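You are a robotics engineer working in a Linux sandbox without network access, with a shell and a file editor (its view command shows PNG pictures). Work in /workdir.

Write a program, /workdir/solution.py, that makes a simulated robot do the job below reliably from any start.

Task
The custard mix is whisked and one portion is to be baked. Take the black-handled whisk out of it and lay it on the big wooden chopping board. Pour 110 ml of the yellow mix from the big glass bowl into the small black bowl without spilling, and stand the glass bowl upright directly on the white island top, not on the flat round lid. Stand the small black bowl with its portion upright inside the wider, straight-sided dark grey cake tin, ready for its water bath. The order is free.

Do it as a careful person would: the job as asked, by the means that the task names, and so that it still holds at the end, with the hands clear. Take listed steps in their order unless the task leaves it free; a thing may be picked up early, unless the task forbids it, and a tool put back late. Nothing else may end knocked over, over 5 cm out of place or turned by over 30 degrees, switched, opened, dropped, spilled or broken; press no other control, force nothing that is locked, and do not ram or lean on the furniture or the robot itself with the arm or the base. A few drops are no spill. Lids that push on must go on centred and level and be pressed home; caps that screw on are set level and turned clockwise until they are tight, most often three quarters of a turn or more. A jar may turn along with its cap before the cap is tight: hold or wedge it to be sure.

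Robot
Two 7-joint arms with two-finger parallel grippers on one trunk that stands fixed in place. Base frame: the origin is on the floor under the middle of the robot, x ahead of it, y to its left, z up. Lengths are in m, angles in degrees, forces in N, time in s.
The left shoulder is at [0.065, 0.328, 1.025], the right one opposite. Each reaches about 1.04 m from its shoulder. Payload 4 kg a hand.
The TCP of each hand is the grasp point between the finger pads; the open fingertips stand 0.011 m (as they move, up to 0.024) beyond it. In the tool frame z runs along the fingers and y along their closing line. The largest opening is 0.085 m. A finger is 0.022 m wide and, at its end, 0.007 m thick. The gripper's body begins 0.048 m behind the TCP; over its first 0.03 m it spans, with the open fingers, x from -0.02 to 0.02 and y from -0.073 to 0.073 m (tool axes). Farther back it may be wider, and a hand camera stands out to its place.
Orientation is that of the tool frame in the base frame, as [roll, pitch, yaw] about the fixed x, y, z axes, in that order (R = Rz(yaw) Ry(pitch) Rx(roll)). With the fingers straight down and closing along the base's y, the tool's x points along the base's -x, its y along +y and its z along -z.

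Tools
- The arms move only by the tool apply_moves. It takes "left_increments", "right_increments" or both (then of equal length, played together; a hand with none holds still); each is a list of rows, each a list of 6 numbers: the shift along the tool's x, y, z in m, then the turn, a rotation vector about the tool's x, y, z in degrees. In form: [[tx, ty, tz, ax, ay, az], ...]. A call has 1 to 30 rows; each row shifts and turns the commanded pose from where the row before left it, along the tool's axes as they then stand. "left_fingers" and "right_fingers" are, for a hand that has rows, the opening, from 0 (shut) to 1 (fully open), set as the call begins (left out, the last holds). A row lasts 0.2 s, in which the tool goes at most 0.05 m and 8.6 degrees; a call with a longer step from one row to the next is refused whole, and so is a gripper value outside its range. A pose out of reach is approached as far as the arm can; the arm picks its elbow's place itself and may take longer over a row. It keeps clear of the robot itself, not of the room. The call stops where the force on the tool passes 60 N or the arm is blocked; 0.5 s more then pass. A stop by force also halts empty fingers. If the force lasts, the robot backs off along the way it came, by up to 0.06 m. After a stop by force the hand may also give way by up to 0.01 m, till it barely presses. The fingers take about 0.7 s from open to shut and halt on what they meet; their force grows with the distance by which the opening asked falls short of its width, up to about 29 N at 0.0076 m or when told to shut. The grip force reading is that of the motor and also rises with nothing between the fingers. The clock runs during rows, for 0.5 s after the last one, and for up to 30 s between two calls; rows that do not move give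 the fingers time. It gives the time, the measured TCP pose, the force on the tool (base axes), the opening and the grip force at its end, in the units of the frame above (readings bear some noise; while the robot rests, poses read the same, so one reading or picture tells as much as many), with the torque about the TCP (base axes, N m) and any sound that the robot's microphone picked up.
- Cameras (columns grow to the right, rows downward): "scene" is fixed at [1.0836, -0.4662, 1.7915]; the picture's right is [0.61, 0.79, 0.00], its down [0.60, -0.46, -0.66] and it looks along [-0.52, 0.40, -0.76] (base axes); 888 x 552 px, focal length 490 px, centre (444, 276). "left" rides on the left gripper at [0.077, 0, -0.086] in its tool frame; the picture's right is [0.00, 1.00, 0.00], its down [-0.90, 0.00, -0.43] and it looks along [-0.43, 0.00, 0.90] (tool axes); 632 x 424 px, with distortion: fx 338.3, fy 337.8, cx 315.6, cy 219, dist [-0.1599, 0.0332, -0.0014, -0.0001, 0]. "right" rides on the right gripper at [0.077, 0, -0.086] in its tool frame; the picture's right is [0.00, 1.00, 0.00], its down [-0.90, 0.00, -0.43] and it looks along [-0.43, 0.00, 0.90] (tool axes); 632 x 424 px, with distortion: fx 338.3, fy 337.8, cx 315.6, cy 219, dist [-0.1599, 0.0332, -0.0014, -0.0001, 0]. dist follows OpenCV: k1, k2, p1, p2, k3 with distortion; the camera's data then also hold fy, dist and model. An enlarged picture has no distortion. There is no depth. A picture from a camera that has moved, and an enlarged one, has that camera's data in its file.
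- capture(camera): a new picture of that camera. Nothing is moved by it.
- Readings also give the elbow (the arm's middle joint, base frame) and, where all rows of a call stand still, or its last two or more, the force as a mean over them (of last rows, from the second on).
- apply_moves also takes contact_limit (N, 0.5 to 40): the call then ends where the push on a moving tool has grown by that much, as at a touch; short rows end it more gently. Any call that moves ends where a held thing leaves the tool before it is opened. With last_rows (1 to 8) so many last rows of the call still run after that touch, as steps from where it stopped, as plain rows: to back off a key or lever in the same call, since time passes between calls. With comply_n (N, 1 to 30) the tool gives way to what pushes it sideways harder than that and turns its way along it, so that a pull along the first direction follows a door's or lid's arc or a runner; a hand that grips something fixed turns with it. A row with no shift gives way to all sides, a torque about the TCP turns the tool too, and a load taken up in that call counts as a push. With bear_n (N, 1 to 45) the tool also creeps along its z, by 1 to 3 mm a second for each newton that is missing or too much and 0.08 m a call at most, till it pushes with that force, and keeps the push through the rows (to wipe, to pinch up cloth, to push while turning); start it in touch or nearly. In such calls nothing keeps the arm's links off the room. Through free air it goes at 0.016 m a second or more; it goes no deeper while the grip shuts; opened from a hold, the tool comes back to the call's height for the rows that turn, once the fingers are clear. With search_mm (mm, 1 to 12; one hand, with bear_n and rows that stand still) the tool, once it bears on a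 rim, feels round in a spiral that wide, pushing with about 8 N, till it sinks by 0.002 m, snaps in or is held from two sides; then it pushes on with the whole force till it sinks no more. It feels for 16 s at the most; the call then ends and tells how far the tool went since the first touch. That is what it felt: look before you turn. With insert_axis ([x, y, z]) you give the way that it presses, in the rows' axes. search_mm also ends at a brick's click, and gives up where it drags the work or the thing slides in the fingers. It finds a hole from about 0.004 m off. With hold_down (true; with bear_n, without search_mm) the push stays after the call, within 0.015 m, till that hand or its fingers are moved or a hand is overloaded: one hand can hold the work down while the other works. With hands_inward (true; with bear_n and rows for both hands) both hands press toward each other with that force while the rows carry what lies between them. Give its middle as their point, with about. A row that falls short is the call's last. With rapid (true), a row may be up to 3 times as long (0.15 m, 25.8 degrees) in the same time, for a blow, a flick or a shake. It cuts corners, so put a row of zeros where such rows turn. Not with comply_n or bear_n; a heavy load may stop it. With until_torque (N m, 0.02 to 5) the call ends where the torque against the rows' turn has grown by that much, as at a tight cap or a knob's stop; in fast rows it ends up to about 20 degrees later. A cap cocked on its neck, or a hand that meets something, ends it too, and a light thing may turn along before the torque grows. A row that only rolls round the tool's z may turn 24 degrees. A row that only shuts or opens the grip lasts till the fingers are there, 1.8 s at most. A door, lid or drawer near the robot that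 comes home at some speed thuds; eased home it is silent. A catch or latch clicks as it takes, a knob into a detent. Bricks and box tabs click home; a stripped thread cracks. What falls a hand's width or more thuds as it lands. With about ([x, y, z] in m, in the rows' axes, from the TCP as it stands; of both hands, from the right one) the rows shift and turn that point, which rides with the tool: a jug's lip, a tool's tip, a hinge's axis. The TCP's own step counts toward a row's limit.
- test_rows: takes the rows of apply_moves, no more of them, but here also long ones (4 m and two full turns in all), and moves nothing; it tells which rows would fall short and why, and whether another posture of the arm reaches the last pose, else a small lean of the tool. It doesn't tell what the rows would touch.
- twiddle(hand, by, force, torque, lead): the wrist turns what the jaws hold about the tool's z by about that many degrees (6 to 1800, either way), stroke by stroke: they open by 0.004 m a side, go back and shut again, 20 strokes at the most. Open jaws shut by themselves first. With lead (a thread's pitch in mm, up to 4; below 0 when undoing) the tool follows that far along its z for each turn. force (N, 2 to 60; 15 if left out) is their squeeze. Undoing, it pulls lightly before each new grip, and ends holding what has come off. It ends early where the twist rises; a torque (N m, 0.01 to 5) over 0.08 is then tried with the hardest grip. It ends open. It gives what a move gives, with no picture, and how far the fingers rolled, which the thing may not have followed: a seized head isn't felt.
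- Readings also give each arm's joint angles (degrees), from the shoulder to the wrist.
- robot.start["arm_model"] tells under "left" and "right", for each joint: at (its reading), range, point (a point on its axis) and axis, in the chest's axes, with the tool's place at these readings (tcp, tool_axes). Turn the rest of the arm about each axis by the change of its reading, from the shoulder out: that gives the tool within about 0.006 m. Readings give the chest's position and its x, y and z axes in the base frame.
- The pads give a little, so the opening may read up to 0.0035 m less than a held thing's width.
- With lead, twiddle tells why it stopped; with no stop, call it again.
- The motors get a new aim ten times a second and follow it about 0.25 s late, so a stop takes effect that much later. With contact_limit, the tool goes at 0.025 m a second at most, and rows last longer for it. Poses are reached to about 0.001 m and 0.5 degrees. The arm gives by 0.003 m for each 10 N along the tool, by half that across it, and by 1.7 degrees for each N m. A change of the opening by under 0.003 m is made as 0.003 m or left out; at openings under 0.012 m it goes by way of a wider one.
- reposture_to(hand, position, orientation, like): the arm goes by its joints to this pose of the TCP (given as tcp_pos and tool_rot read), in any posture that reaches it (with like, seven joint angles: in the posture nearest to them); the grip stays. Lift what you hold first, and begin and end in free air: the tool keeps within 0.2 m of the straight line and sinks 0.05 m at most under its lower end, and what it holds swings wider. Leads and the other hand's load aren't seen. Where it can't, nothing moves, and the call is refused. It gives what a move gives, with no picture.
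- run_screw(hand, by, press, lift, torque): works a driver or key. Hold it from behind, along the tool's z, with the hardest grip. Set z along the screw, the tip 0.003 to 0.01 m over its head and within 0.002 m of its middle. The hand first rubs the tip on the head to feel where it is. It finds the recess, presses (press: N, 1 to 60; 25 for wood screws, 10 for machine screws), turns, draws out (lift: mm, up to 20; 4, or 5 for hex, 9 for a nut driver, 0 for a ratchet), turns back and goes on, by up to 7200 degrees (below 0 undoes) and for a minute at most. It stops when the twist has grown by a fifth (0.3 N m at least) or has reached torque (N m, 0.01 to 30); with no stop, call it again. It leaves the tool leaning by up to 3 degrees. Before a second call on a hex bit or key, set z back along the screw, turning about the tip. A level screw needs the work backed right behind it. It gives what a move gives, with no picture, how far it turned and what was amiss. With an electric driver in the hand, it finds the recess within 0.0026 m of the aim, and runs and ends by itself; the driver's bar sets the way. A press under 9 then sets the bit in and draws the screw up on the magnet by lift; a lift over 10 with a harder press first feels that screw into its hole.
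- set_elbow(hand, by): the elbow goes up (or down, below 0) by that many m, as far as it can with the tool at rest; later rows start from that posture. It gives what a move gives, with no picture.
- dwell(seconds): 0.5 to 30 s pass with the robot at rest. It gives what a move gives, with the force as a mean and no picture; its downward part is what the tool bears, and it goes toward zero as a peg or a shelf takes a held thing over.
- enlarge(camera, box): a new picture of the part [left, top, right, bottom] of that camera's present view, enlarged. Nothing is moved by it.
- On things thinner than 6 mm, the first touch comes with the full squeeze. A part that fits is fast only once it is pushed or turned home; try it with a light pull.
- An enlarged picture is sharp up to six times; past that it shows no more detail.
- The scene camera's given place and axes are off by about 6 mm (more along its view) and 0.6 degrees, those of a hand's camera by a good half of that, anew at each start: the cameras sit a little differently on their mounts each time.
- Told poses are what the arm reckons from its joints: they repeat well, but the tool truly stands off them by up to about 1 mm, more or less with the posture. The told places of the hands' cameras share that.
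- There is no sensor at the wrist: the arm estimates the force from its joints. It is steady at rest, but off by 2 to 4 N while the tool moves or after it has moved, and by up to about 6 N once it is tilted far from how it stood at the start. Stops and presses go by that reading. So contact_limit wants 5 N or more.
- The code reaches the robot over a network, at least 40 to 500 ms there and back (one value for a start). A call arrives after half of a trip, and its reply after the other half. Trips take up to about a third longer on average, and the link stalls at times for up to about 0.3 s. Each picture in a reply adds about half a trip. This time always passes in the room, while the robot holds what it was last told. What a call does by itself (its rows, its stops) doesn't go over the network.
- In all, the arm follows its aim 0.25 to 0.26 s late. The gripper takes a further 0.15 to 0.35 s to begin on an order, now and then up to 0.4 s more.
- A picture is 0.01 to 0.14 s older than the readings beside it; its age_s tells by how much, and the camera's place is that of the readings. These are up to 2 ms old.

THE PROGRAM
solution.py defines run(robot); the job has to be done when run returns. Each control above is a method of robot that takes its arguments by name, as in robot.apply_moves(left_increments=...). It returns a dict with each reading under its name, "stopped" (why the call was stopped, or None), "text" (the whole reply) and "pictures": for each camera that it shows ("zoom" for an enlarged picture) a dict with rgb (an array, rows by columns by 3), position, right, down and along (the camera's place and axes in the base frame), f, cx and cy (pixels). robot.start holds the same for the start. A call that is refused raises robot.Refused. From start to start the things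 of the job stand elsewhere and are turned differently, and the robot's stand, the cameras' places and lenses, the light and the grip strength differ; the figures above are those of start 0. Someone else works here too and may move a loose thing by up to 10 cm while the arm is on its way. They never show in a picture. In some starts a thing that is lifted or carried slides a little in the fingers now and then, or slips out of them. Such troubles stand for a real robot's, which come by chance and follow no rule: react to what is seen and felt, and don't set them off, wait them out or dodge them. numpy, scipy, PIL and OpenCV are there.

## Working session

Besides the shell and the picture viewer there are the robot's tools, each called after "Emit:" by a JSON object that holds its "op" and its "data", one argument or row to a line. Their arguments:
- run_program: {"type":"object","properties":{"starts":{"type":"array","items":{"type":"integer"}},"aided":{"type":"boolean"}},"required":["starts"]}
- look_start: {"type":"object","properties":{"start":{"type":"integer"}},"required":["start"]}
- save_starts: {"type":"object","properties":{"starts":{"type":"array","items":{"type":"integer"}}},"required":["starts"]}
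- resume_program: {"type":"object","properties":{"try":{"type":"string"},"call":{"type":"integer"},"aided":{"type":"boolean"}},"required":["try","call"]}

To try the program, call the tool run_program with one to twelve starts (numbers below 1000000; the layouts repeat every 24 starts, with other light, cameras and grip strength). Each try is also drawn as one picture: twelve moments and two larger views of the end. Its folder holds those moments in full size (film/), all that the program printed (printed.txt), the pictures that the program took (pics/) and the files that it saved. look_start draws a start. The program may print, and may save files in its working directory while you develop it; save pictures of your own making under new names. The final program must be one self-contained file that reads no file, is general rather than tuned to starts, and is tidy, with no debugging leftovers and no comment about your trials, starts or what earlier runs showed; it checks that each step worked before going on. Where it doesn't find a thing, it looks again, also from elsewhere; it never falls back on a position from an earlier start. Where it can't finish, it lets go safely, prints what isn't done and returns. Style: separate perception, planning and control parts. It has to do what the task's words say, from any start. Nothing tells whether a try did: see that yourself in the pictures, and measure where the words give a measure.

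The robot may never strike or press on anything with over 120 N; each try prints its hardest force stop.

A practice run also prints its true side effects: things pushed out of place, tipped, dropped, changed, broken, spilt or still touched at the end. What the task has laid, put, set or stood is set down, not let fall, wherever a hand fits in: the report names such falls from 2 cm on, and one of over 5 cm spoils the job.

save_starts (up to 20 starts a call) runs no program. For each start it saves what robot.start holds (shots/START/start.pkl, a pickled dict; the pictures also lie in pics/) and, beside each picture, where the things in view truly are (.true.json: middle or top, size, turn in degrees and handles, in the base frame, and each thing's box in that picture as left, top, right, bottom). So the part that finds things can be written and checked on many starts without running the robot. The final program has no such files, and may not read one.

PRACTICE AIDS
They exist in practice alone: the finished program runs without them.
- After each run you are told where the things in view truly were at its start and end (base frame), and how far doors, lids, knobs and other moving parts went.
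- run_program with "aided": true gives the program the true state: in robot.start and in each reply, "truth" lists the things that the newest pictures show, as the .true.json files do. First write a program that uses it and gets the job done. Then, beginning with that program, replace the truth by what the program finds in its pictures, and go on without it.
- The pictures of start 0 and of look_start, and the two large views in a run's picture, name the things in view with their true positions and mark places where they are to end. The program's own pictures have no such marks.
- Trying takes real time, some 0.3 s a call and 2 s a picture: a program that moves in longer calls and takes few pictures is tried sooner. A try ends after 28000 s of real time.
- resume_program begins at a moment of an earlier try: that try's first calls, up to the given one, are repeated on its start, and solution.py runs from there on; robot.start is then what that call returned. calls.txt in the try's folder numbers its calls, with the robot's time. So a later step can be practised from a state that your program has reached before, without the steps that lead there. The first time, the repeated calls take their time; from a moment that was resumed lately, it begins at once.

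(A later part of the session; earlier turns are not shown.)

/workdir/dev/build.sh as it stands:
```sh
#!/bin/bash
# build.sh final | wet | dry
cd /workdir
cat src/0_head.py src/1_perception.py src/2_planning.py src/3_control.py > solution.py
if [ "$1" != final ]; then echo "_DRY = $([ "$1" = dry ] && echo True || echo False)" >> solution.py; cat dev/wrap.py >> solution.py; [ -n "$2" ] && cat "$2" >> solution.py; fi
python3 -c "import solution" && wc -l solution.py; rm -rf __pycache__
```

```bash
cd /workdir && dev/build.sh final && wc -l solution.py && awk 'length>120' solution.py | wc -l && python3 -m pyflakes solution.py 2>&1 | head; sed -n 1,330p solution.py
```

```text
1638 solution.py
1638 solution.py
0
python3.13: No module named pyflakes
"""Portion the custard: whisk onto the board, 110 ml into the black bowl, both bowls put down.

The glass bowl is too heavy for one pinch on its rim, so both hands carry and tip it, while the
cameras that ride on them watch the level rise in the black bowl.
Poses are 4 x 4 matrices in the base frame; lengths are in m, angles in degrees, volumes in ml.
"""
from collections import namedtuple
from contextlib import contextmanager, suppress
from functools import cached_property
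from itertools import chain, islice, product
from time import process_time

import cv2
import numpy as np
from scipy.ndimage import gaussian_filter1d
from scipy.optimize import least_squares
from scipy.spatial.transform import Rotation

# ======================================================================================
# The things of the job, and geometry
# ======================================================================================

PORTION, LEEWAY = 110.0, 6.0  # a portion that is short by more than the leeway is topped up
TOP = 0.910                   # height of the island top
HEADROOM = 1.41               # joints stay below this over the island, where the lamp hangs
HANDS = ("left", "right")
UP = np.array([0.0, 0.0, 1.0])

# Round vessels: (radius, height over the foot) along the outside and the inside, from foot to rim.
Vessel = namedtuple("Vessel", "name outside inside")
GLASS = Vessel("glass bowl",
               np.array([(0.045, 0.0), (0.065, 0.013), (0.078, 0.025), (0.088, 0.035), (0.098, 0.05),
                         (0.106, 0.07), (0.111, 0.086), (0.1168, 0.091)]),
               np.array([(0.035, 0.004), (0.05, 0.008), (0.062, 0.015), (0.075, 0.025), (0.084, 0.035),
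                         (0.094, 0.05), (0.102, 0.07), (0.107, 0.085), (0.112, 0.093)]))
BLACK = Vessel("black bowl",
               np.array([(0.041, 0.0), (0.054, 0.028), (0.0634, 0.070)]),
               np.array([(0.040, 0.0214), (0.049, 0.026), (0.0530, 0.030), (0.0624, 0.070)]))
TIN = Vessel("cake tin",
             np.array([(0.101, 0.0), (0.1045, 0.074)]),
             np.array([(0.095, 0.004), (0.098, 0.074)]))
LID_RADIUS, LID_FLOOR = 0.134, 0.003
BOARD_SIZE, BOARD_TOP = (0.304, 0.404), TOP + 0.05
HANDLE_LENGTH, HANDLE_WIDTH = 0.112, 0.033
WHISK_MIDDLE = 0.088          # from the middle of the handle to the middle of the whisk


class Trouble(Exception):
    """A step could not be done."""


def rim_of(vessel):
    """Radius and height of a vessel's rim."""
    return vessel.outside[-1]


def unit(vector):
    vector = np.asarray(vector, float)
    return vector / np.linalg.norm(vector, axis=-1, keepdims=True)


def radial(azimuth):
    """Level unit vectors at the given azimuths."""
    angle = np.radians(azimuth)
    return np.stack([np.cos(angle), np.sin(angle), np.zeros_like(angle)], -1)


def azimuth_of(vector):
    return float(np.degrees(np.arctan2(vector[1], vector[0])))


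def level_distance(a, b):
    return np.linalg.norm(np.asarray(a)[..., :2] - np.asarray(b)[..., :2], axis=-1)


def turn(vector):
    return Rotation.from_rotvec(np.asarray(vector, float), degrees=True).as_matrix()


def turn_vector(matrix):
    return Rotation.from_matrix(matrix).as_rotvec(degrees=True)


def tipped(heading, tilt):
    """Axes that face along the heading and are tipped forward by the tilt."""
    return turn([0, 0, heading]) @ turn([0, tilt, 0])


def axes_from(z_axis, x_axis):
    z_axis = unit(z_axis)
    x_axis = unit(x_axis - z_axis * (x_axis @ z_axis))
    return np.column_stack([x_axis, np.cross(z_axis, x_axis), z_axis])


def pose_of(position, axes=None):
    pose = np.eye(4)
    pose[:3, 3] = position
    if axes is not None:
        pose[:3, :3] = axes
    return pose


def shifted(pose, shift):
    return pose_of(pose[:3, 3] + shift, pose[:3, :3])


def carried(pose, points):
    """Points given in a pose's frame, in the base frame."""
    return np.asarray(points) @ pose[:3, :3].T + pose[:3, 3]


def pose_gap(a, b):
    """Distance and angle between two poses."""
    return np.linalg.norm(a[:3, 3] - b[:3, 3]), np.linalg.norm(turn_vector(a[:3, :3].T @ b[:3, :3]))


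def blend(a, b, share):
    step = turn_vector(a[:3, :3].T @ b[:3, :3])
    return pose_of(a[:3, 3] + share * (b[:3, 3] - a[:3, 3]), a[:3, :3] @ turn(share * step))


def rim_frame(vessel, foot, heading=0.0):
    """Pose of the middle of the rim of a vessel that stands upright on the given foot point."""
    return pose_of(foot + rim_of(vessel)[1] * UP, tipped(heading, 0.0))


def tilt_of(pose):
    return float(np.degrees(np.arccos(np.clip(pose[2, 2], -1.0, 1.0))))


def volume_below(vessel, level, tilt=0.0):
    """What a tipped vessel holds under a level, given as a height over the middle of its rim."""
    heights = np.linspace(vessel.inside[0, 1], vessel.inside[-1, 1], 400)
    radii = np.interp(heights, vessel.inside[:, 1], vessel.inside[:, 0])
    angle = np.radians(max(tilt, 0.2))
    shore = ((heights - rim_of(vessel)[1]) * np.cos(angle) - level) / np.sin(angle)
    share = np.clip(shore / radii, -1.0, 1.0)
    areas = radii ** 2 * (np.arccos(share) - share * np.sqrt(1.0 - share ** 2))
    return float(areas.sum() * (heights[1] - heights[0]) * 1e6)


# ======================================================================================
# Perception: from pictures to places and levels
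# ======================================================================================

WORK_AREA = (np.array([0.22, -0.62]), np.array([1.05, 0.62]))

BEAD, BEAD_WIDTH = 0.1145, 0.004      # radius and thickness of the glass bowl's rim

EDGE_INSET = 0.0012           # the blurred edge of a dark rim is seen this far inside it
WALL_STEP = 0.0002            # between the heights at which a wall is searched for the custard's shore

# The black bowl during the pour: where it stands, and what is in it once its floor is covered.
Sighting = namedtuple("Sighting", "foot volume")


def ramp(values, low, high):
    return np.clip((values - low) / (high - low), 0.0, 1.0)


class View:
    """A picture with its camera model. Whatever is hidden or outside the picture reads as NaN."""

    def __init__(self, picture, covers=(), mount_error=0.0):
        self.rgb = np.asarray(picture["rgb"], np.float32)
        self.age = picture.get("age_s", 0.0)
        self.origin = np.asarray(picture["position"], float) + mount_error
        self.axes = np.array([picture["right"], picture["down"], picture["along"]], float)
        self.focal = np.array([picture["f"], picture.get("fy", picture["f"])], float)
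        self.centre = np.array([picture["cx"], picture["cy"]], float)
        self.dist = np.asarray(picture.get("dist", np.zeros(5)), float)
        self.size = np.array(self.rgb.shape[1::-1])
        self.hidden = np.zeros(self.rgb.shape[:2], np.uint8)
        for corners in covers:
            pixels = self.project(corners, clip=True)
            cv2.fillConvexPoly(self.hidden, cv2.convexHull(pixels.round().astype(np.int32)), 1)

    def project(self, points, clip=False):
        local = (np.asarray(points, float) - self.origin) @ self.axes.T
        flat = local[..., :2] / np.maximum(local[..., 2:], 1e-3)
        spread = (flat ** 2).sum(-1, keepdims=True)
        k1, k2, p1, p2, k3 = self.dist
        near = np.minimum(spread, 2.2)
        skew = 2 * flat.prod(-1, keepdims=True) * [p1, p2] + (near + 2 * flat ** 2) * [p2, p1]
        bent = flat * (1 + near * (k1 + near * (k2 + near * k3))) + np.where(spread < 2.2, skew, 0.0)
        pixels = self.centre + self.focal * bent
        return np.clip(pixels, -1e4, 1e4) if clip else np.where(local[..., 2:] > 0.01, pixels, -1e4)

    def rays(self, pixels):
        matrix = np.array([[self.focal[0], 0, self.centre[0]], [0, self.focal[1], self.centre[1]], [0, 0, 1]])
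        flat = cv2.undistortPoints(np.asarray(pixels, float).reshape(-1, 1, 2), matrix, self.dist)[:, 0]
        return unit(np.column_stack([flat, np.ones(len(flat))]) @ self.axes)

    def sample(self, image, points):
        pixels = np.clip(self.project(points), -1e4, 1e4).astype(np.float32)
        shape = pixels.shape[:-1]
        pixels = pixels.reshape(-1, shape[-1], 2)
        values = cv2.remap(image, pixels, None, cv2.INTER_LINEAR, borderMode=cv2.BORDER_CONSTANT,
                           borderValue=float("nan"))
        return values.reshape(shape)

    def masked(self, image):
        return np.where(self.hidden, np.nan, image).astype(np.float32)

    @cached_property
    def smooth(self):
        return cv2.GaussianBlur(self.rgb, (0, 0), 0.8) + 1.0

    @cached_property
    def white(self):
        """Brightness of the lit island top."""
        return float(np.percentile(self.smooth[::4, ::4].max(-1), 92))

    @cached_property
    def light(self):
        """Logarithm of the brightness, 0 for the lit island top."""
        return self.masked(np.log((self.smooth.max(-1) + 10.0) / (self.white + 10.0)))

    @cached_property
    def shade(self):
        """Like light, but from all three colours, which shows clear glass against a glaring top."""
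        return self.masked(np.log((self.smooth.mean(-1) + 10.0) / (self.white + 10.0)))

    @cached_property
    def yellow(self):
        red, green, blue = cv2.split(self.smooth)
        return self.masked(ramp(green / red, 0.58, 0.66) * ramp(blue / green, 0.70, 0.50)
                           * ramp(red / self.white, 0.25, 0.40))

    @cached_property
    def wood(self):
        red, green, blue = cv2.split(self.smooth)
        return self.masked(ramp(green / red, 0.70, 0.64) * ramp(blue / green, 0.62, 0.52)
                           * ramp(red / self.white, 0.22, 0.32))

    @cached_property
    def busy(self):
        """Strength of the edges, per pixel."""
        shade = np.log(cv2.GaussianBlur(self.smooth.mean(-1), (0, 0), 0.8) + 10.0)
        return self.masked(np.hypot(cv2.Sobel(shade, -1, 1, 0), cv2.Sobel(shade, -1, 0, 1)) / 8.0)

    @cached_property
    def bare(self):
        """1 where the picture shows plain white top."""
        pale = self.smooth.min(-1) > np.maximum(0.38 * self.white, 0.62 * self.smooth.max(-1))
        return self.masked(pale & (np.nan_to_num(self.busy, nan=1.0) < 0.035))


def finger_corners(tool, opening):
    """Corners of a box around each finger of a hand."""
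    gap = opening / 2
    tip = 0.029 - 0.013 * (opening / 0.085) ** 2
    outline = [(0.014, gap - 0.004, tip), (0.014, gap + 0.015, tip), (0.016, gap - 0.004, tip - 0.05),
               (0.016, gap + 0.024, tip - 0.04)]
    links = [(0.016, gap - 0.004, tip - 0.05), (0.024, gap + 0.02, tip - 0.04), (0.024, 0.078, -0.05),
             (0.024, 0.0, -0.05)]
    return [carried(tool, [(end * x, side * y, z) for x, y, z in part for end in (-1, 1)])
            for side in (-1, 1) for part in (outline, links)]


def hull_of(vessel, rim, margin=0.005):
    """Points around a vessel whose rim has the given pose."""
    spokes = radial(np.arange(0.0, 360.0, 10.0))
    return carried(rim, np.concatenate([(radius + margin) * spokes + (height - rim_of(vessel)[1]) * UP
                                        for radius, height in vessel.outside[[0, -2, -1]]]))


def grid_over(area, step, height):
    xs, ys = (np.arange(low, high + step / 2, step) for low, high in zip(*area))
    return np.stack([*np.meshgrid(xs, ys, indexing="ij"), np.full((len(xs), len(ys)), height)], -1)


def area_around(point, reach):
    return WORK_AREA if point is None else (point[:2] - reach, point[:2] + reach)


def mean_seen(values, unseen):
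    """Mean along the last axis, with a fixed value for what is out of sight."""
    return np.nan_to_num(values, nan=unseen).mean(-1)


def best_of(places, scores):
    index = np.unravel_index(np.argmax(scores), scores.shape)
    return places[index].copy(), float(scores[index])


# ---- rims ----------------------------------------------------------------------------

def rim_rays(view, image, rim, radius, azimuths, reach, least):
    """Rays to the edge near a circle where the image gets brighter outward."""
    offsets = np.linspace(-reach, reach, 41)
    spokes = radial(azimuths)
    profile = view.sample(image, carried(rim, (radius + offsets)[:, None] * spokes[:, None]))
    width = max(1.0, 0.0004 / (offsets[1] - offsets[0]))
    slope = np.nan_to_num(gaussian_filter1d(profile, width, axis=1, order=1, mode="nearest"))
    peak = slope[:, 1:-1].argmax(1) + 1
    rows = np.arange(len(peak))
    before, top, after = (slope[rows, peak + k] for k in (-1, 0, 1))
    fine = np.clip(0.5 * (before - after) / np.minimum(before - 2 * top + after, -1e-9), -1, 1)
    found = offsets[peak] + fine * (offsets[1] - offsets[0])
    strong = top / (offsets[1] - offsets[0]) * 0.001 > least
    return (carried(rim, (radius + found)[:, None] * spokes) - view.origin)[strong]


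def plane_radius(origin, rays, rim):
    """How far from the middle of a rim the rays cross its plane."""
    normal, offset = rim[:3, 2], rim[:3, 3] - origin
    return np.linalg.norm(rays * ((offset @ normal) / (rays @ normal))[..., None] - offset, axis=-1)


def fit_rim(sights, radius, place, slack, reaches, least):
    """Fit a circle to its edges in one or more views.

    sights are (view, image, azimuths); place makes the circle's pose of the unknowns, which start at
    zero and are expected within slack. Returns the pose and the share of the edge that agrees with it.
    """
    slack = np.asarray(slack, float)
    unknowns = np.zeros(len(slack))
    for reach in reaches:
        rim = place(unknowns * slack)
        edges = [(view.origin, rim_rays(view, image, rim, radius, azimuths, reach, least))
                 for view, image, azimuths in sights]

        def misfit(trial):
            pose = place(trial * slack)
            gaps = [plane_radius(origin, rays, pose) - radius for origin, rays in edges]
            return np.concatenate([*gaps, 0.0005 * trial]) * 1000.0

        fit = least_squares(misfit, unknowns, bounds=(-2.0, 2.0), loss="cauchy", f_scale=max(0.4, reach * 120),
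                            max_nfev=25)
```

```bash
cd /workdir && sed -n 330,760p solution.py
```

```text
                            max_nfev=25)
        unknowns = fit.x
    agreeing = np.sum(np.abs(fit.fun[:-len(slack)]) < 1.3)
    return place(unknowns * slack), agreeing / max(1, sum(len(azimuths) for _, _, azimuths in sights))


# ---- the dark vessels ----------------------------------------------------------------

def outline_of(view, vessel, feet, azimuths):
    """Outline of upright vessels as seen in the plane of their rim, and where the rim itself forms it."""
    spokes = radial(azimuths)
    radii, heights = vessel.outside.T
    eye = view.origin[2] - feet.reshape(-1, 3)[0, 2]
    scales = (eye - heights[-1]) / (eye - heights)
    middles = view.origin + scales[:, None] * (feet[..., None, :] + heights[:, None] * UP - view.origin)
    widest = (middles @ spokes.T + (scales * radii)[:, None]).argmax(-2)
    middle = np.take_along_axis(middles, widest[..., None], axis=-2)
    return middle + (scales * radii)[widest][..., None] * spokes, widest == len(radii) - 1


def spot_dark_vessel(view, vessel, area, floor=TOP, step=0.008):
    """Likeliest foot point of a dark vessel within an area, and a score from 0 to 1; the bowl may hold custard."""
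    feet = grid_over(area, step, floor)
    azimuths = np.arange(0.0, 360.0, 12.0)
    outline, _ = outline_of(view, vessel, feet, azimuths)
    margin = step * radial(azimuths)
    light = view.light - view.yellow if vessel is BLACK else view.light
    outer, inner, deeper = (view.sample(light, outline + steps * margin) for steps in (1.0, -1.0, -1.8))
    dark = ramp(np.fmax(inner, deeper), -0.45, -0.75)
    return best_of(feet, mean_seen(ramp(outer - inner, 0.1, 0.5) * dark, 0.15))


def fit_dark_rim(view, vessel, rim, slack, reaches=(0.010, 0.004, 0.002)):
    """Refine the place of a dark vessel's rim; slack tells how far it may be off along x, y and z."""
    azimuths = np.arange(0.0, 360.0, 3.0)
    radius, height = rim_of(vessel)
    _, against_top = outline_of(view, vessel, rim[:3, 3] - height * UP, azimuths)
    return fit_rim([(view, view.light, azimuths[against_top])], radius - EDGE_INSET,
                   lambda shift: pose_of(rim[:3, 3] + shift), slack, reaches, 0.08)


def find_dark_vessel(view, vessel, near=None, reach=0.15, floor=TOP):
    """Foot point of the black bowl or the cake tin, or None."""
    foot, score = spot_dark_vessel(view, vessel, area_around(near, reach), floor)
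    if score < 0.4:
        return None
    rim, agreeing = fit_dark_rim(view, vessel, rim_frame(vessel, foot), (0.02, 0.02, 1e-5))
    return np.append(rim[:2, 3], floor) if agreeing > 0.3 else None


def black_bowl_near(views, foot):
    """Foot point of the black bowl in close views, where fingers or the glass bowl hide a part; None if it has gone."""
    fits = [fit_dark_rim(view, BLACK, rim_frame(BLACK, foot), (0.02, 0.02, 1e-5)) for view in views.values()]
    middles = [rim[:2, 3] for rim, agreeing in fits if agreeing > 0.24 and level_distance(rim[:3, 3], foot) < 0.025]
    return np.append(np.mean(middles, axis=0), foot[2]) if middles else None


# ---- the glass bowl ------------------------------------------------------------------

def spot_custard(view, area, radius):
    """Middle of a round yellow pool of about that radius, and a score from 0 to 1."""
    places = grid_over(area, 0.008, TOP + 0.04)
    spokes = radius * radial(np.arange(0.0, 360.0, 20.0))
    pool = np.concatenate([share * spokes for share in (0.35, 0.63, 0.83)])
    around = np.concatenate([share * spokes for share in (1.15, 1.45)])
    inside = mean_seen(view.sample(view.yellow, places[..., None, :] + pool), 0.3)
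    outside = mean_seen(view.sample(view.yellow, places[..., None, :] + around), 0.15)
    return best_of(places, inside - outside)


def bead_strengths(view, rim, azimuths, offsets, blur):
    """How well the picture shows the two edges of the glass bowl's rim, at offsets across its expected line."""
    points = carried(rim, BEAD * radial(azimuths))
    normals = unit(np.cross(radial(azimuths + 90.0) @ rim[:3, :3].T, points - view.origin))
    step = offsets[1] - offsets[0]
    profile = view.sample(view.shade, points[:, None] + offsets[:, None] * normals[:, None])
    edges = np.nan_to_num(np.abs(gaussian_filter1d(profile, 0.0005 / step, axis=1, order=1))) * 0.001 / step
    edges /= gaussian_filter1d(edges, 0.002 / step, axis=1) + 0.015
    inner, outer = (np.roll(edges, side * round(BEAD_WIDTH / 2 / step), axis=1) for side in (1, -1))
    return gaussian_filter1d(np.sqrt(inner * outer), blur / step, axis=1), points, normals


def front_arc(hand, beyond):
    """Azimuths of the glass bowl's rim from in front of a hand's fingers to that far beyond the lip."""
    return np.arange(-beyond, 73.0, 3.0) * (1.0 if hand == "left" else -1.0)


def fit_glass_rim(sights, rim, spans):
    """Pose of the glass bowl's rim near a guess, and how well the pictures bear it out.

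    sights are (view, azimuths); spans tell how far it may be off along its x, y and z and about its x and y.
    """
    spans = np.asarray(spans, float)
    count = {2: 31, 3: 17, 4: 11, 5: 9}[np.count_nonzero(spans)]
    grid = np.stack(np.meshgrid(*(np.linspace(-1, 1, count) if span else [0.0] for span in spans)), -1).reshape(-1, 5)
    offsets = np.arange(-0.045, 0.045, 0.0004)
    moved = np.zeros(5)
    for scale, blur in ((1.0, 0.0015), (0.4, 0.0008), (0.15, 0.0004)):
        trials = grid * scale * spans
        support = 0.0
        for view, azimuths in sights:
            strengths, points, normals = bead_strengths(view, rim, azimuths, offsets, blur)
            levers = np.column_stack([normals @ rim[:3, :3],
                                      np.radians(np.cross(points - rim[:3, 3], normals) @ rim[:3, :2])])
            cells = np.clip((trials @ levers.T - offsets[0]) / 0.0004 + 0.5, 0, len(offsets) - 1).astype(int)
            support = support + strengths[np.arange(len(azimuths)), cells].mean(1) / len(sights)
        best = np.argmax(support - 0.02 * ((moved + grid * scale) ** 2).sum(1))
        moved += grid[best] * scale
        rim = rim @ pose_of(trials[best, :3], turn([*trials[best, 3:], 0.0]))
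    return rim, float(support[best])


def find_glass(view, near=None, reach=0.15):
    """Foot point of the standing glass bowl, or None."""
    pool, score = spot_custard(view, area_around(near, reach), 0.087)
    if score < 0.3:
        return None
    foot = np.append(pool[:2], TOP + LID_FLOOR)
    rim, support = fit_glass_rim([(view, np.arange(0.0, 360.0, 4.0))], rim_frame(GLASS, foot), (0.03, 0.03, 0, 0, 0))
    return np.append(rim[:2, 3], foot[2]) if support > 0.35 else None


def rim_seen_by_each(views, rim):
    """Middle of the standing glass bowl's rim as each hand sees it from over its grip; None if it has gone."""
    fits = {hand: fit_glass_rim([(views[hand], front_arc(hand, 90.0))], rim, (0.022, 0.022, 0.008, 0, 0))
            for hand in HANDS}
    middles = {hand: seen[:3, 3] for hand, (seen, support) in fits.items() if support > 0.8}
    return middles if len(middles) == 2 and level_distance(*middles.values()) < 0.025 else None


def find_held_glass(views, rim):
    """Pose of the rim of the glass bowl between the hands, where it may have swung or sunk; or None."""
    sights = [(views[hand], front_arc(hand, 54.0)) for hand in HANDS]
    best = (None, 0.8)
    for seen in (rim, shifted(rim, -0.015 * UP)):
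        for _ in range(4):
            guess = seen
            seen, support = fit_glass_rim(sights, guess, (0.009, 0.004, 0.009, 5.0, 7.0))
            if np.all(np.array(pose_gap(guess, seen)) < [0.005, 3.5]):
                break
        best = max(best, (seen, support), key=lambda fit: fit[1])
        if support > 1.1:
            break
    return best[0]


# ---- levels --------------------------------------------------------------------------

def wall_of(view, vessel, rim, azimuths):
    """Points up the inner wall at each azimuth: in the rim's frame, and in the base frame where in sight."""
    heights = np.arange(vessel.inside[0, 1], vessel.inside[-1, 1], WALL_STEP)
    radii = np.interp(heights, vessel.inside[:, 1], vessel.inside[:, 0])
    local = radii[:, None] * radial(azimuths)[:, None] + (heights - rim_of(vessel)[1])[:, None] * UP
    wall = carried(rim, local)
    in_sight = plane_radius(view.origin, wall - view.origin, rim) < vessel.inside[-1, 0] + 0.0005
    return local, np.where(in_sight[..., None], wall, view.origin)


def fall_of(profiles, blur):
    """How much the values fall for each mm up the wall."""
    slope = gaussian_filter1d(profiles, blur / WALL_STEP, axis=1, order=1, mode="nearest")
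    return np.nan_to_num(-slope) * 0.001 / WALL_STEP


def custard_in_glass(views, rim):
    """Volume of custard in the held glass bowl, or None."""
    shore = []
    for hand, azimuths in (("left", np.arange(-50.0, 15.0, 2.0)), ("right", np.arange(-15.0, 50.0, 2.0))):
        local, wall = wall_of(views[hand], GLASS, rim, azimuths)
        fall = fall_of(views[hand].sample(views[hand].yellow, wall), 0.0006)
        shore.extend(local[np.arange(len(fall)), fall.argmax(1)][fall.max(1) > 0.17])
    return volume_below(GLASS, np.median(shore @ rim[2, :3]), tilt_of(rim)) if len(shore) > 15 else None


def custard_in_black_bowl(view, foot):
    """What a close view shows of the black bowl near a foot point; None if it is not there.

    The shore is the highest sharp line that runs level round the wall and has custard under it. Shadows
    and glints on the custard lie lower, and its mirror image on the wall is dim and has no sharp edge.
    """
    rim, agreeing = fit_dark_rim(view, BLACK, rim_frame(BLACK, foot), (0.02, 0.02, 0.001))
    if agreeing < 0.12:
        return None
    foot = np.append(rim[:2, 3], foot[2])
    local, wall = wall_of(view, BLACK, rim, azimuth_of(foot - view.origin) + np.arange(-80.0, 80.1))
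    red, green, blue = (view.sample(view.masked(channel), wall) for channel in cv2.split(view.smooth))
    glow = np.log(np.maximum((red + green) / 2 - blue, 0.0) + 25.0)
    custard = np.nan_to_num(ramp(blue / red, 0.75, 0.6) * ramp(red / view.white, 0.2, 0.3))
    filled = np.roll(custard, 8, axis=1) * ramp(custard.cumsum(1) / np.arange(1, custard.shape[1] + 1), 0.5, 0.75)
    edges = ramp(fall_of(glow, 0.0004) - fall_of(glow, 0.0012), 0.0, 0.04) * filled
    votes = gaussian_filter1d(edges.sum(0), 2.0)
    strong = np.flatnonzero(votes > max(15.0, 0.3 * votes.max()))
    if not len(strong):
        return Sighting(foot, None)
    shore = max(strong[strong > strong[-1] - 11], key=votes.__getitem__)
    return Sighting(foot, volume_below(BLACK, local[0, shore, 2]))


def portion_in_tin(view, near, reach):
    """Whether a pool as small as the black bowl's lies within the cake tin; None if the tin is not seen."""
    tin = find_dark_vessel(view, TIN, near, reach)
    if tin is None:
        return None
    pool, score = spot_custard(view, area_around(tin, 0.1), 0.05)
    return score > 0.35 and level_distance(pool, tin) < 0.05


# ---- the board, the whisk and the free top -------------------------------------------

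def find_board(view, near=None, reach=0.15, least=0.45):
    """Pose of the middle of the chopping board's top, with x across its short side, or None."""
    low, high = area_around(near, reach)
    step = 0.008
    half = np.linalg.norm(high - low) / 2 + 0.3
    square = grid_over((np.full(2, -half), np.full(2, half)), step, 0.0)
    inner = tuple(int(side / step) // 2 * 2 + 1 for side in BOARD_SIZE[::-1])
    outer = tuple(cells + 12 for cells in inner)
    best = (least, None)
    for heading in np.arange(-90.0, 90.0, 3.0):
        axes = tipped(heading, 0.0)
        places = carried(pose_of(np.append((low + high) / 2, BOARD_TOP), axes), square)
        wood = np.nan_to_num(view.sample(view.wood, places), nan=0.3)
        on, around = (cv2.boxFilter(wood, -1, size, normalize=False) for size in (inner, outer))
        scores = on / np.prod(inner) - 0.5 * (around - on) / (np.prod(outer) - np.prod(inner))
        within = np.all((places[..., :2] >= low) & (places[..., :2] <= high), -1)
        middle, score = best_of(places, np.where(within, scores, 0.0))
        if score > best[0]:
            best = (score, pose_of(middle, axes))
    return best[1]


def dark_bars(view, darkest, distance):
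    """Dark, oblong blobs about as thick as the handle: the rays to the two ends of each, and its width as an angle."""
    def thicker_than(mask, width):
        size = int(width * view.focal[0] / distance) // 2 * 2 + 1
        return cv2.morphologyEx(mask, cv2.MORPH_OPEN, cv2.getStructuringElement(cv2.MORPH_ELLIPSE, (size, size)))

    dark = (np.nan_to_num(view.light, nan=-9.0) < darkest).astype(np.uint8)
    dark = cv2.morphologyEx(dark, cv2.MORPH_CLOSE, np.ones((5, 5), np.uint8))
    slim = thicker_than(dark & ~thicker_than(dark, 0.06) & ~view.hidden, 0.016)
    bars = []
    for contour in cv2.findContours(slim, cv2.RETR_EXTERNAL, cv2.CHAIN_APPROX_NONE)[0]:
        pixels = contour[:, 0].astype(float)
        if pixels.min() < 2 or np.any(pixels.max(0) > view.size - 3):
            continue
        local = view.rays(pixels) @ view.axes.T
        flat = local[:, :2] / local[:, 2:]
        middle = flat.mean(0)
        along, across = np.linalg.svd(flat - middle, full_matrices=False)[2]
        length, width = (flat - middle) @ along, (flat - middle) @ across
        if np.ptp(length) > 1.8 * np.ptp(width):
            inset = 0.25 * np.ptp(width)
            ends = [np.append(middle + along * end, 1.0) for end in (length.min() + inset, length.max() - inset)]
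            bars.append((unit(np.array(ends) @ view.axes), np.ptp(width)))
    return bars


def meeting_point(origins, rays):
    """The point nearest to two rays, and how far apart they pass."""
    depths = np.linalg.lstsq(np.column_stack([rays[0], -rays[1]]), origins[1] - origins[0], rcond=None)[0]
    points = [origin + depth * ray for origin, depth, ray in zip(origins, depths, rays)]
    return (points[0] + points[1]) / 2, np.linalg.norm(points[0] - points[1])


def wires_beyond(views, front, axis):
    """Share of the fan beyond a handle's front end that the pictures show full of thin lines."""
    spread = axis + np.linspace(-0.2, 0.2, 21)[:, None] * unit(np.cross(UP, axis))
    fan = front + np.linspace(0.025, 0.085, 20)[:, None, None] * spread
    return np.mean([np.nan_to_num(ramp(view.sample(view.busy, fan), 0.012, 0.03), nan=0.2) for view in views])


def find_whisk(views, height):
    """Middle of the whisk's handle and the direction toward its wires, from two views; or None.

    The rear of the handle may be lost against something dark, so it is reckoned from the front.
    """
    origins = [view.origin for view in views]
    full = HANDLE_LENGTH - 0.012
    best = (3.0, None)
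    for darkest in (-0.75, -0.95, -1.15):
        bars = [dark_bars(view, darkest, view.origin[2] - height) for view in views]
        for (rays_a, width), (rays_b, _), order_a, order_b in product(*bars, (1, -1), (1, -1)):
            (rear, rear_gap), (front, front_gap) = (meeting_point(origins, pair)
                                                    for pair in zip(rays_a[::order_a], rays_b[::order_b]))
            length, axis = np.linalg.norm(front - rear), unit(front - rear)
            handle = front - axis * full / 2
            thickness = width * ((handle - origins[0]) @ views[0].axes[2])
            misfit = np.linalg.norm([front_gap / 0.004, rear_gap / 0.012, (thickness - HANDLE_WIDTH) / 0.005,
                                     (length - full) / (0.008 if length > full else 0.022)])
            heights = np.array([handle[2], handle[2] + 0.17 * axis[2]]) - TOP
            if misfit < best[0] and 0.006 < heights.min() and heights.max() < 0.2:
                amiss = max(0.0, 0.8 - wires_beyond(views, front, axis), wires_beyond(views, rear, -axis) - 0.5)
                misfit = np.hypot(misfit, amiss / 0.1)
                best = min(best, (misfit, (handle, axis)), key=lambda candidate: candidate[0])
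    return best[1]


def handle_is_at(view, handle, axis):
    """Whether a close view shows the dark handle along that line."""
    line = handle + np.linspace(-0.03, 0.035, 14)[:, None] * axis
    across = np.array([-0.006, 0.0, 0.006])[:, None, None] * unit(np.cross(axis, handle - view.origin))
    return np.mean(np.nan_to_num(view.sample(view.light, line + across), nan=-1.0) < -0.55) > 0.85


def clearance_map(views, bowl=None):
    """Places on the island top, and how far each is from anything but plain top or the given black bowl."""
    step = 0.004
    places = grid_over((WORK_AREA[0], WORK_AREA[1] + [0.15, 0.0]), step, TOP)
    bare = np.any([np.nan_to_num(view.sample(view.bare, places)) > 0.5 for view in views], axis=0)
    if bowl is not None:
        bare |= (level_distance(places, bowl) < rim_of(BLACK)[0] + 0.015) & (places[..., 0] > bowl[0] - 0.04)
    _, labels, stats, _ = cv2.connectedComponentsWithStats((~bare).astype(np.uint8))
    bare |= (stats[:, cv2.CC_STAT_AREA] < 8)[labels]
    padded = np.pad(bare, 1).astype(np.uint8)
    return places, step * cv2.distanceTransform(padded, cv2.DIST_L2, 5)[1:-1, 1:-1]


# ======================================================================================
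# Planning: from places to poses of the hands, and from levels to tilts
# ======================================================================================

TRAVEL = TOP + 0.24           # empty fingers pass over everything at this height
CARRY = TOP + 0.10            # the foot of a carried bowl passes over the others at this height
WHISK_CARRY = TOP + 0.185     # and so does the whisk
CAMERA = np.array([0.077, 0.0, -0.086])
SIGHT = unit([-0.24, 0.0, 0.97])              # a line of sight well clear of the fingers, in tool axes
LIP_SHORT, BELLY_GAP = 0.021, 0.010           # lip short of the black bowl's middle, belly over its rim
LEAST_MARGIN = 6.0                            # to a joint's limit

# A pinch on a rim: where, the slope of the wall there, the openings before and after, and the least width it reads.
Pinch = namedtuple("Pinch", "radius depth slope opening release thinnest")
PINCHES = {GLASS.name: Pinch(0.1066, 0.014, 19.0, 0.45, 0.45, 0.003),
           BLACK.name: Pinch(0.0615, 0.002, 13.0, 0.38, 0.25, 0.0008)}


class Arm:
    """Kinematic model of one arm."""

    def __init__(self, start, hand):
        model = start["arm_model"][hand]
        chest = pose_of(start["chest position"], np.transpose(start["chest axes"]))
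        self.rest, self.limits = np.radians(model["at"]), np.radians(model["range"])
        self.limits[3, 0] = np.radians(15.0)
        self.points = carried(chest, model["point"])
        self.axes = unit(model["axis"]) @ chest[:3, :3].T
        self.tool = chest @ pose_of(model["tcp"], axes_from(model["tool_axes"][2], np.array(model["tool_axes"][0])))
        self.shoulder = self.points[1]

    def forward(self, joints):
        """Pose of the tool, and a point and the direction of each joint's axis."""
        turns = Rotation.from_rotvec(self.axes * (joints - self.rest)[:, None]).as_matrix()
        moved, points, axes = np.eye(4), [], []
        for point, axis, rotation in zip(self.points, self.axes, turns):
            points.append(carried(moved, point))
            axes.append(moved[:3, :3] @ axis)
            moved = moved @ pose_of(point - rotation @ point, rotation)
        return moved @ self.tool, np.array(points), np.array(axes)

    def solve(self, pose, joints=None):
        """Joint angles that come nearest to a pose, away from their limits."""
        if joints is None:
            joints = np.radians([self.bearing(pose[:3, 3]) * self.axes[0, 2], 20, 0, 90, 0, 50, -40])
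        middle, half = self.limits.mean(1), np.ptp(self.limits, axis=1) / 2
        for count in range(50):
            tool, points, axes = self.forward(joints)
            miss = np.append(pose[:3, 3] - tool[:3, 3], 0.3 * np.radians(turn_vector(pose[:3, :3] @ tool[:3, :3].T)))
            jacobian = np.vstack([np.cross(axes, tool[:3, 3] - points).T, 0.3 * axes.T])
            inverse = jacobian.T @ np.linalg.inv(jacobian @ jacobian.T + 1e-4 * np.eye(6))
            inward = -0.25 * ((joints - middle) / half) ** 9 * (count < 40)
            step = inverse @ miss + inward - inverse @ (jacobian @ inward)
            joints = np.clip(joints + step * min(1.0, 0.3 / (np.abs(step).max() + 1e-9)), *self.limits.T)
            if np.abs(step).max() < 0.003:
                break
        return joints

    def reaches(self, poses):
        """Whether the arm takes these poses one after the other, at ease and under the lamp."""
        joints = None
        for pose in poses:
            joints = self.solve(pose, joints)
            tool, points, _ = self.forward(joints)
            distance, angle = pose_gap(tool, pose)
            margin = np.degrees(np.abs(self.limits - joints[:, None]).min())
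            too_high = np.any((points[:, 0] > 0.47) & (points[:, 2] > HEADROOM))
            if distance > 0.002 or angle > 1.0 or margin < LEAST_MARGIN or too_high:
                return False
        return True

    def bearing(self, point):
        return azimuth_of(point - self.shoulder)


def straight(start, goal, stride=0.04, spin=7.0):
    """Poses along a straight line, one for each row."""
    distance, angle = pose_gap(start, goal)
    count = int(max(distance / stride, angle / spin)) + 1
    return [blend(start, goal, (k + 1) / count) for k in range(count)]


def eased(start, goal, stride=0.011, spin=1.7):
    """Like straight, but starting and ending gently."""
    distance, angle = pose_gap(start, goal)
    count = min(30, int(max(distance / stride, angle / spin)) + 2)
    return [blend(start, goal, (1 - np.cos(np.pi * (k + 1) / count)) / 2) for k in range(count)]


def overhead(start, goal):
    """A path that rises, crosses above everything on the island and comes down to the goal."""
    if level_distance(start[:3, 3], goal[:3, 3]) < 0.02 and pose_gap(start, goal)[1] < 10:
        return straight(start, goal)
    stops = [start, *(shifted(pose, max(0.0, TRAVEL - pose[2, 3]) * UP) for pose in (start, goal)), goal]
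    return [pose for a, b in zip(stops, stops[1:]) if not np.allclose(a, b) for pose in straight(a, b)]


def leaning(heading, lean):
    """Tool axes with the fingers down and leaning forward, and the camera in front."""
    return tipped(heading, -lean) @ np.diag([1.0, -1.0, -1.0])


def station(arm):
    """Where a hand waits, out of the way of the other."""
    side = np.sign(arm.shoulder[1])
    return pose_of([0.38, 0.06 + 0.32 * side, TRAVEL + 0.04], leaning(0.0, 25.0))


def viewpoint(arm, target):
    """A pose from which the hand's camera looks down at a point; None if the arm has none."""
    for lean in (30.0, 15.0, 45.0, 0.0, 60.0):
        axes = leaning(0.5 * arm.bearing(target), lean)
        sight, mount = axes @ SIGHT, axes @ CAMERA
        distance = max(0.24, (TRAVEL + mount[2] - target[2]) / -sight[2])
```

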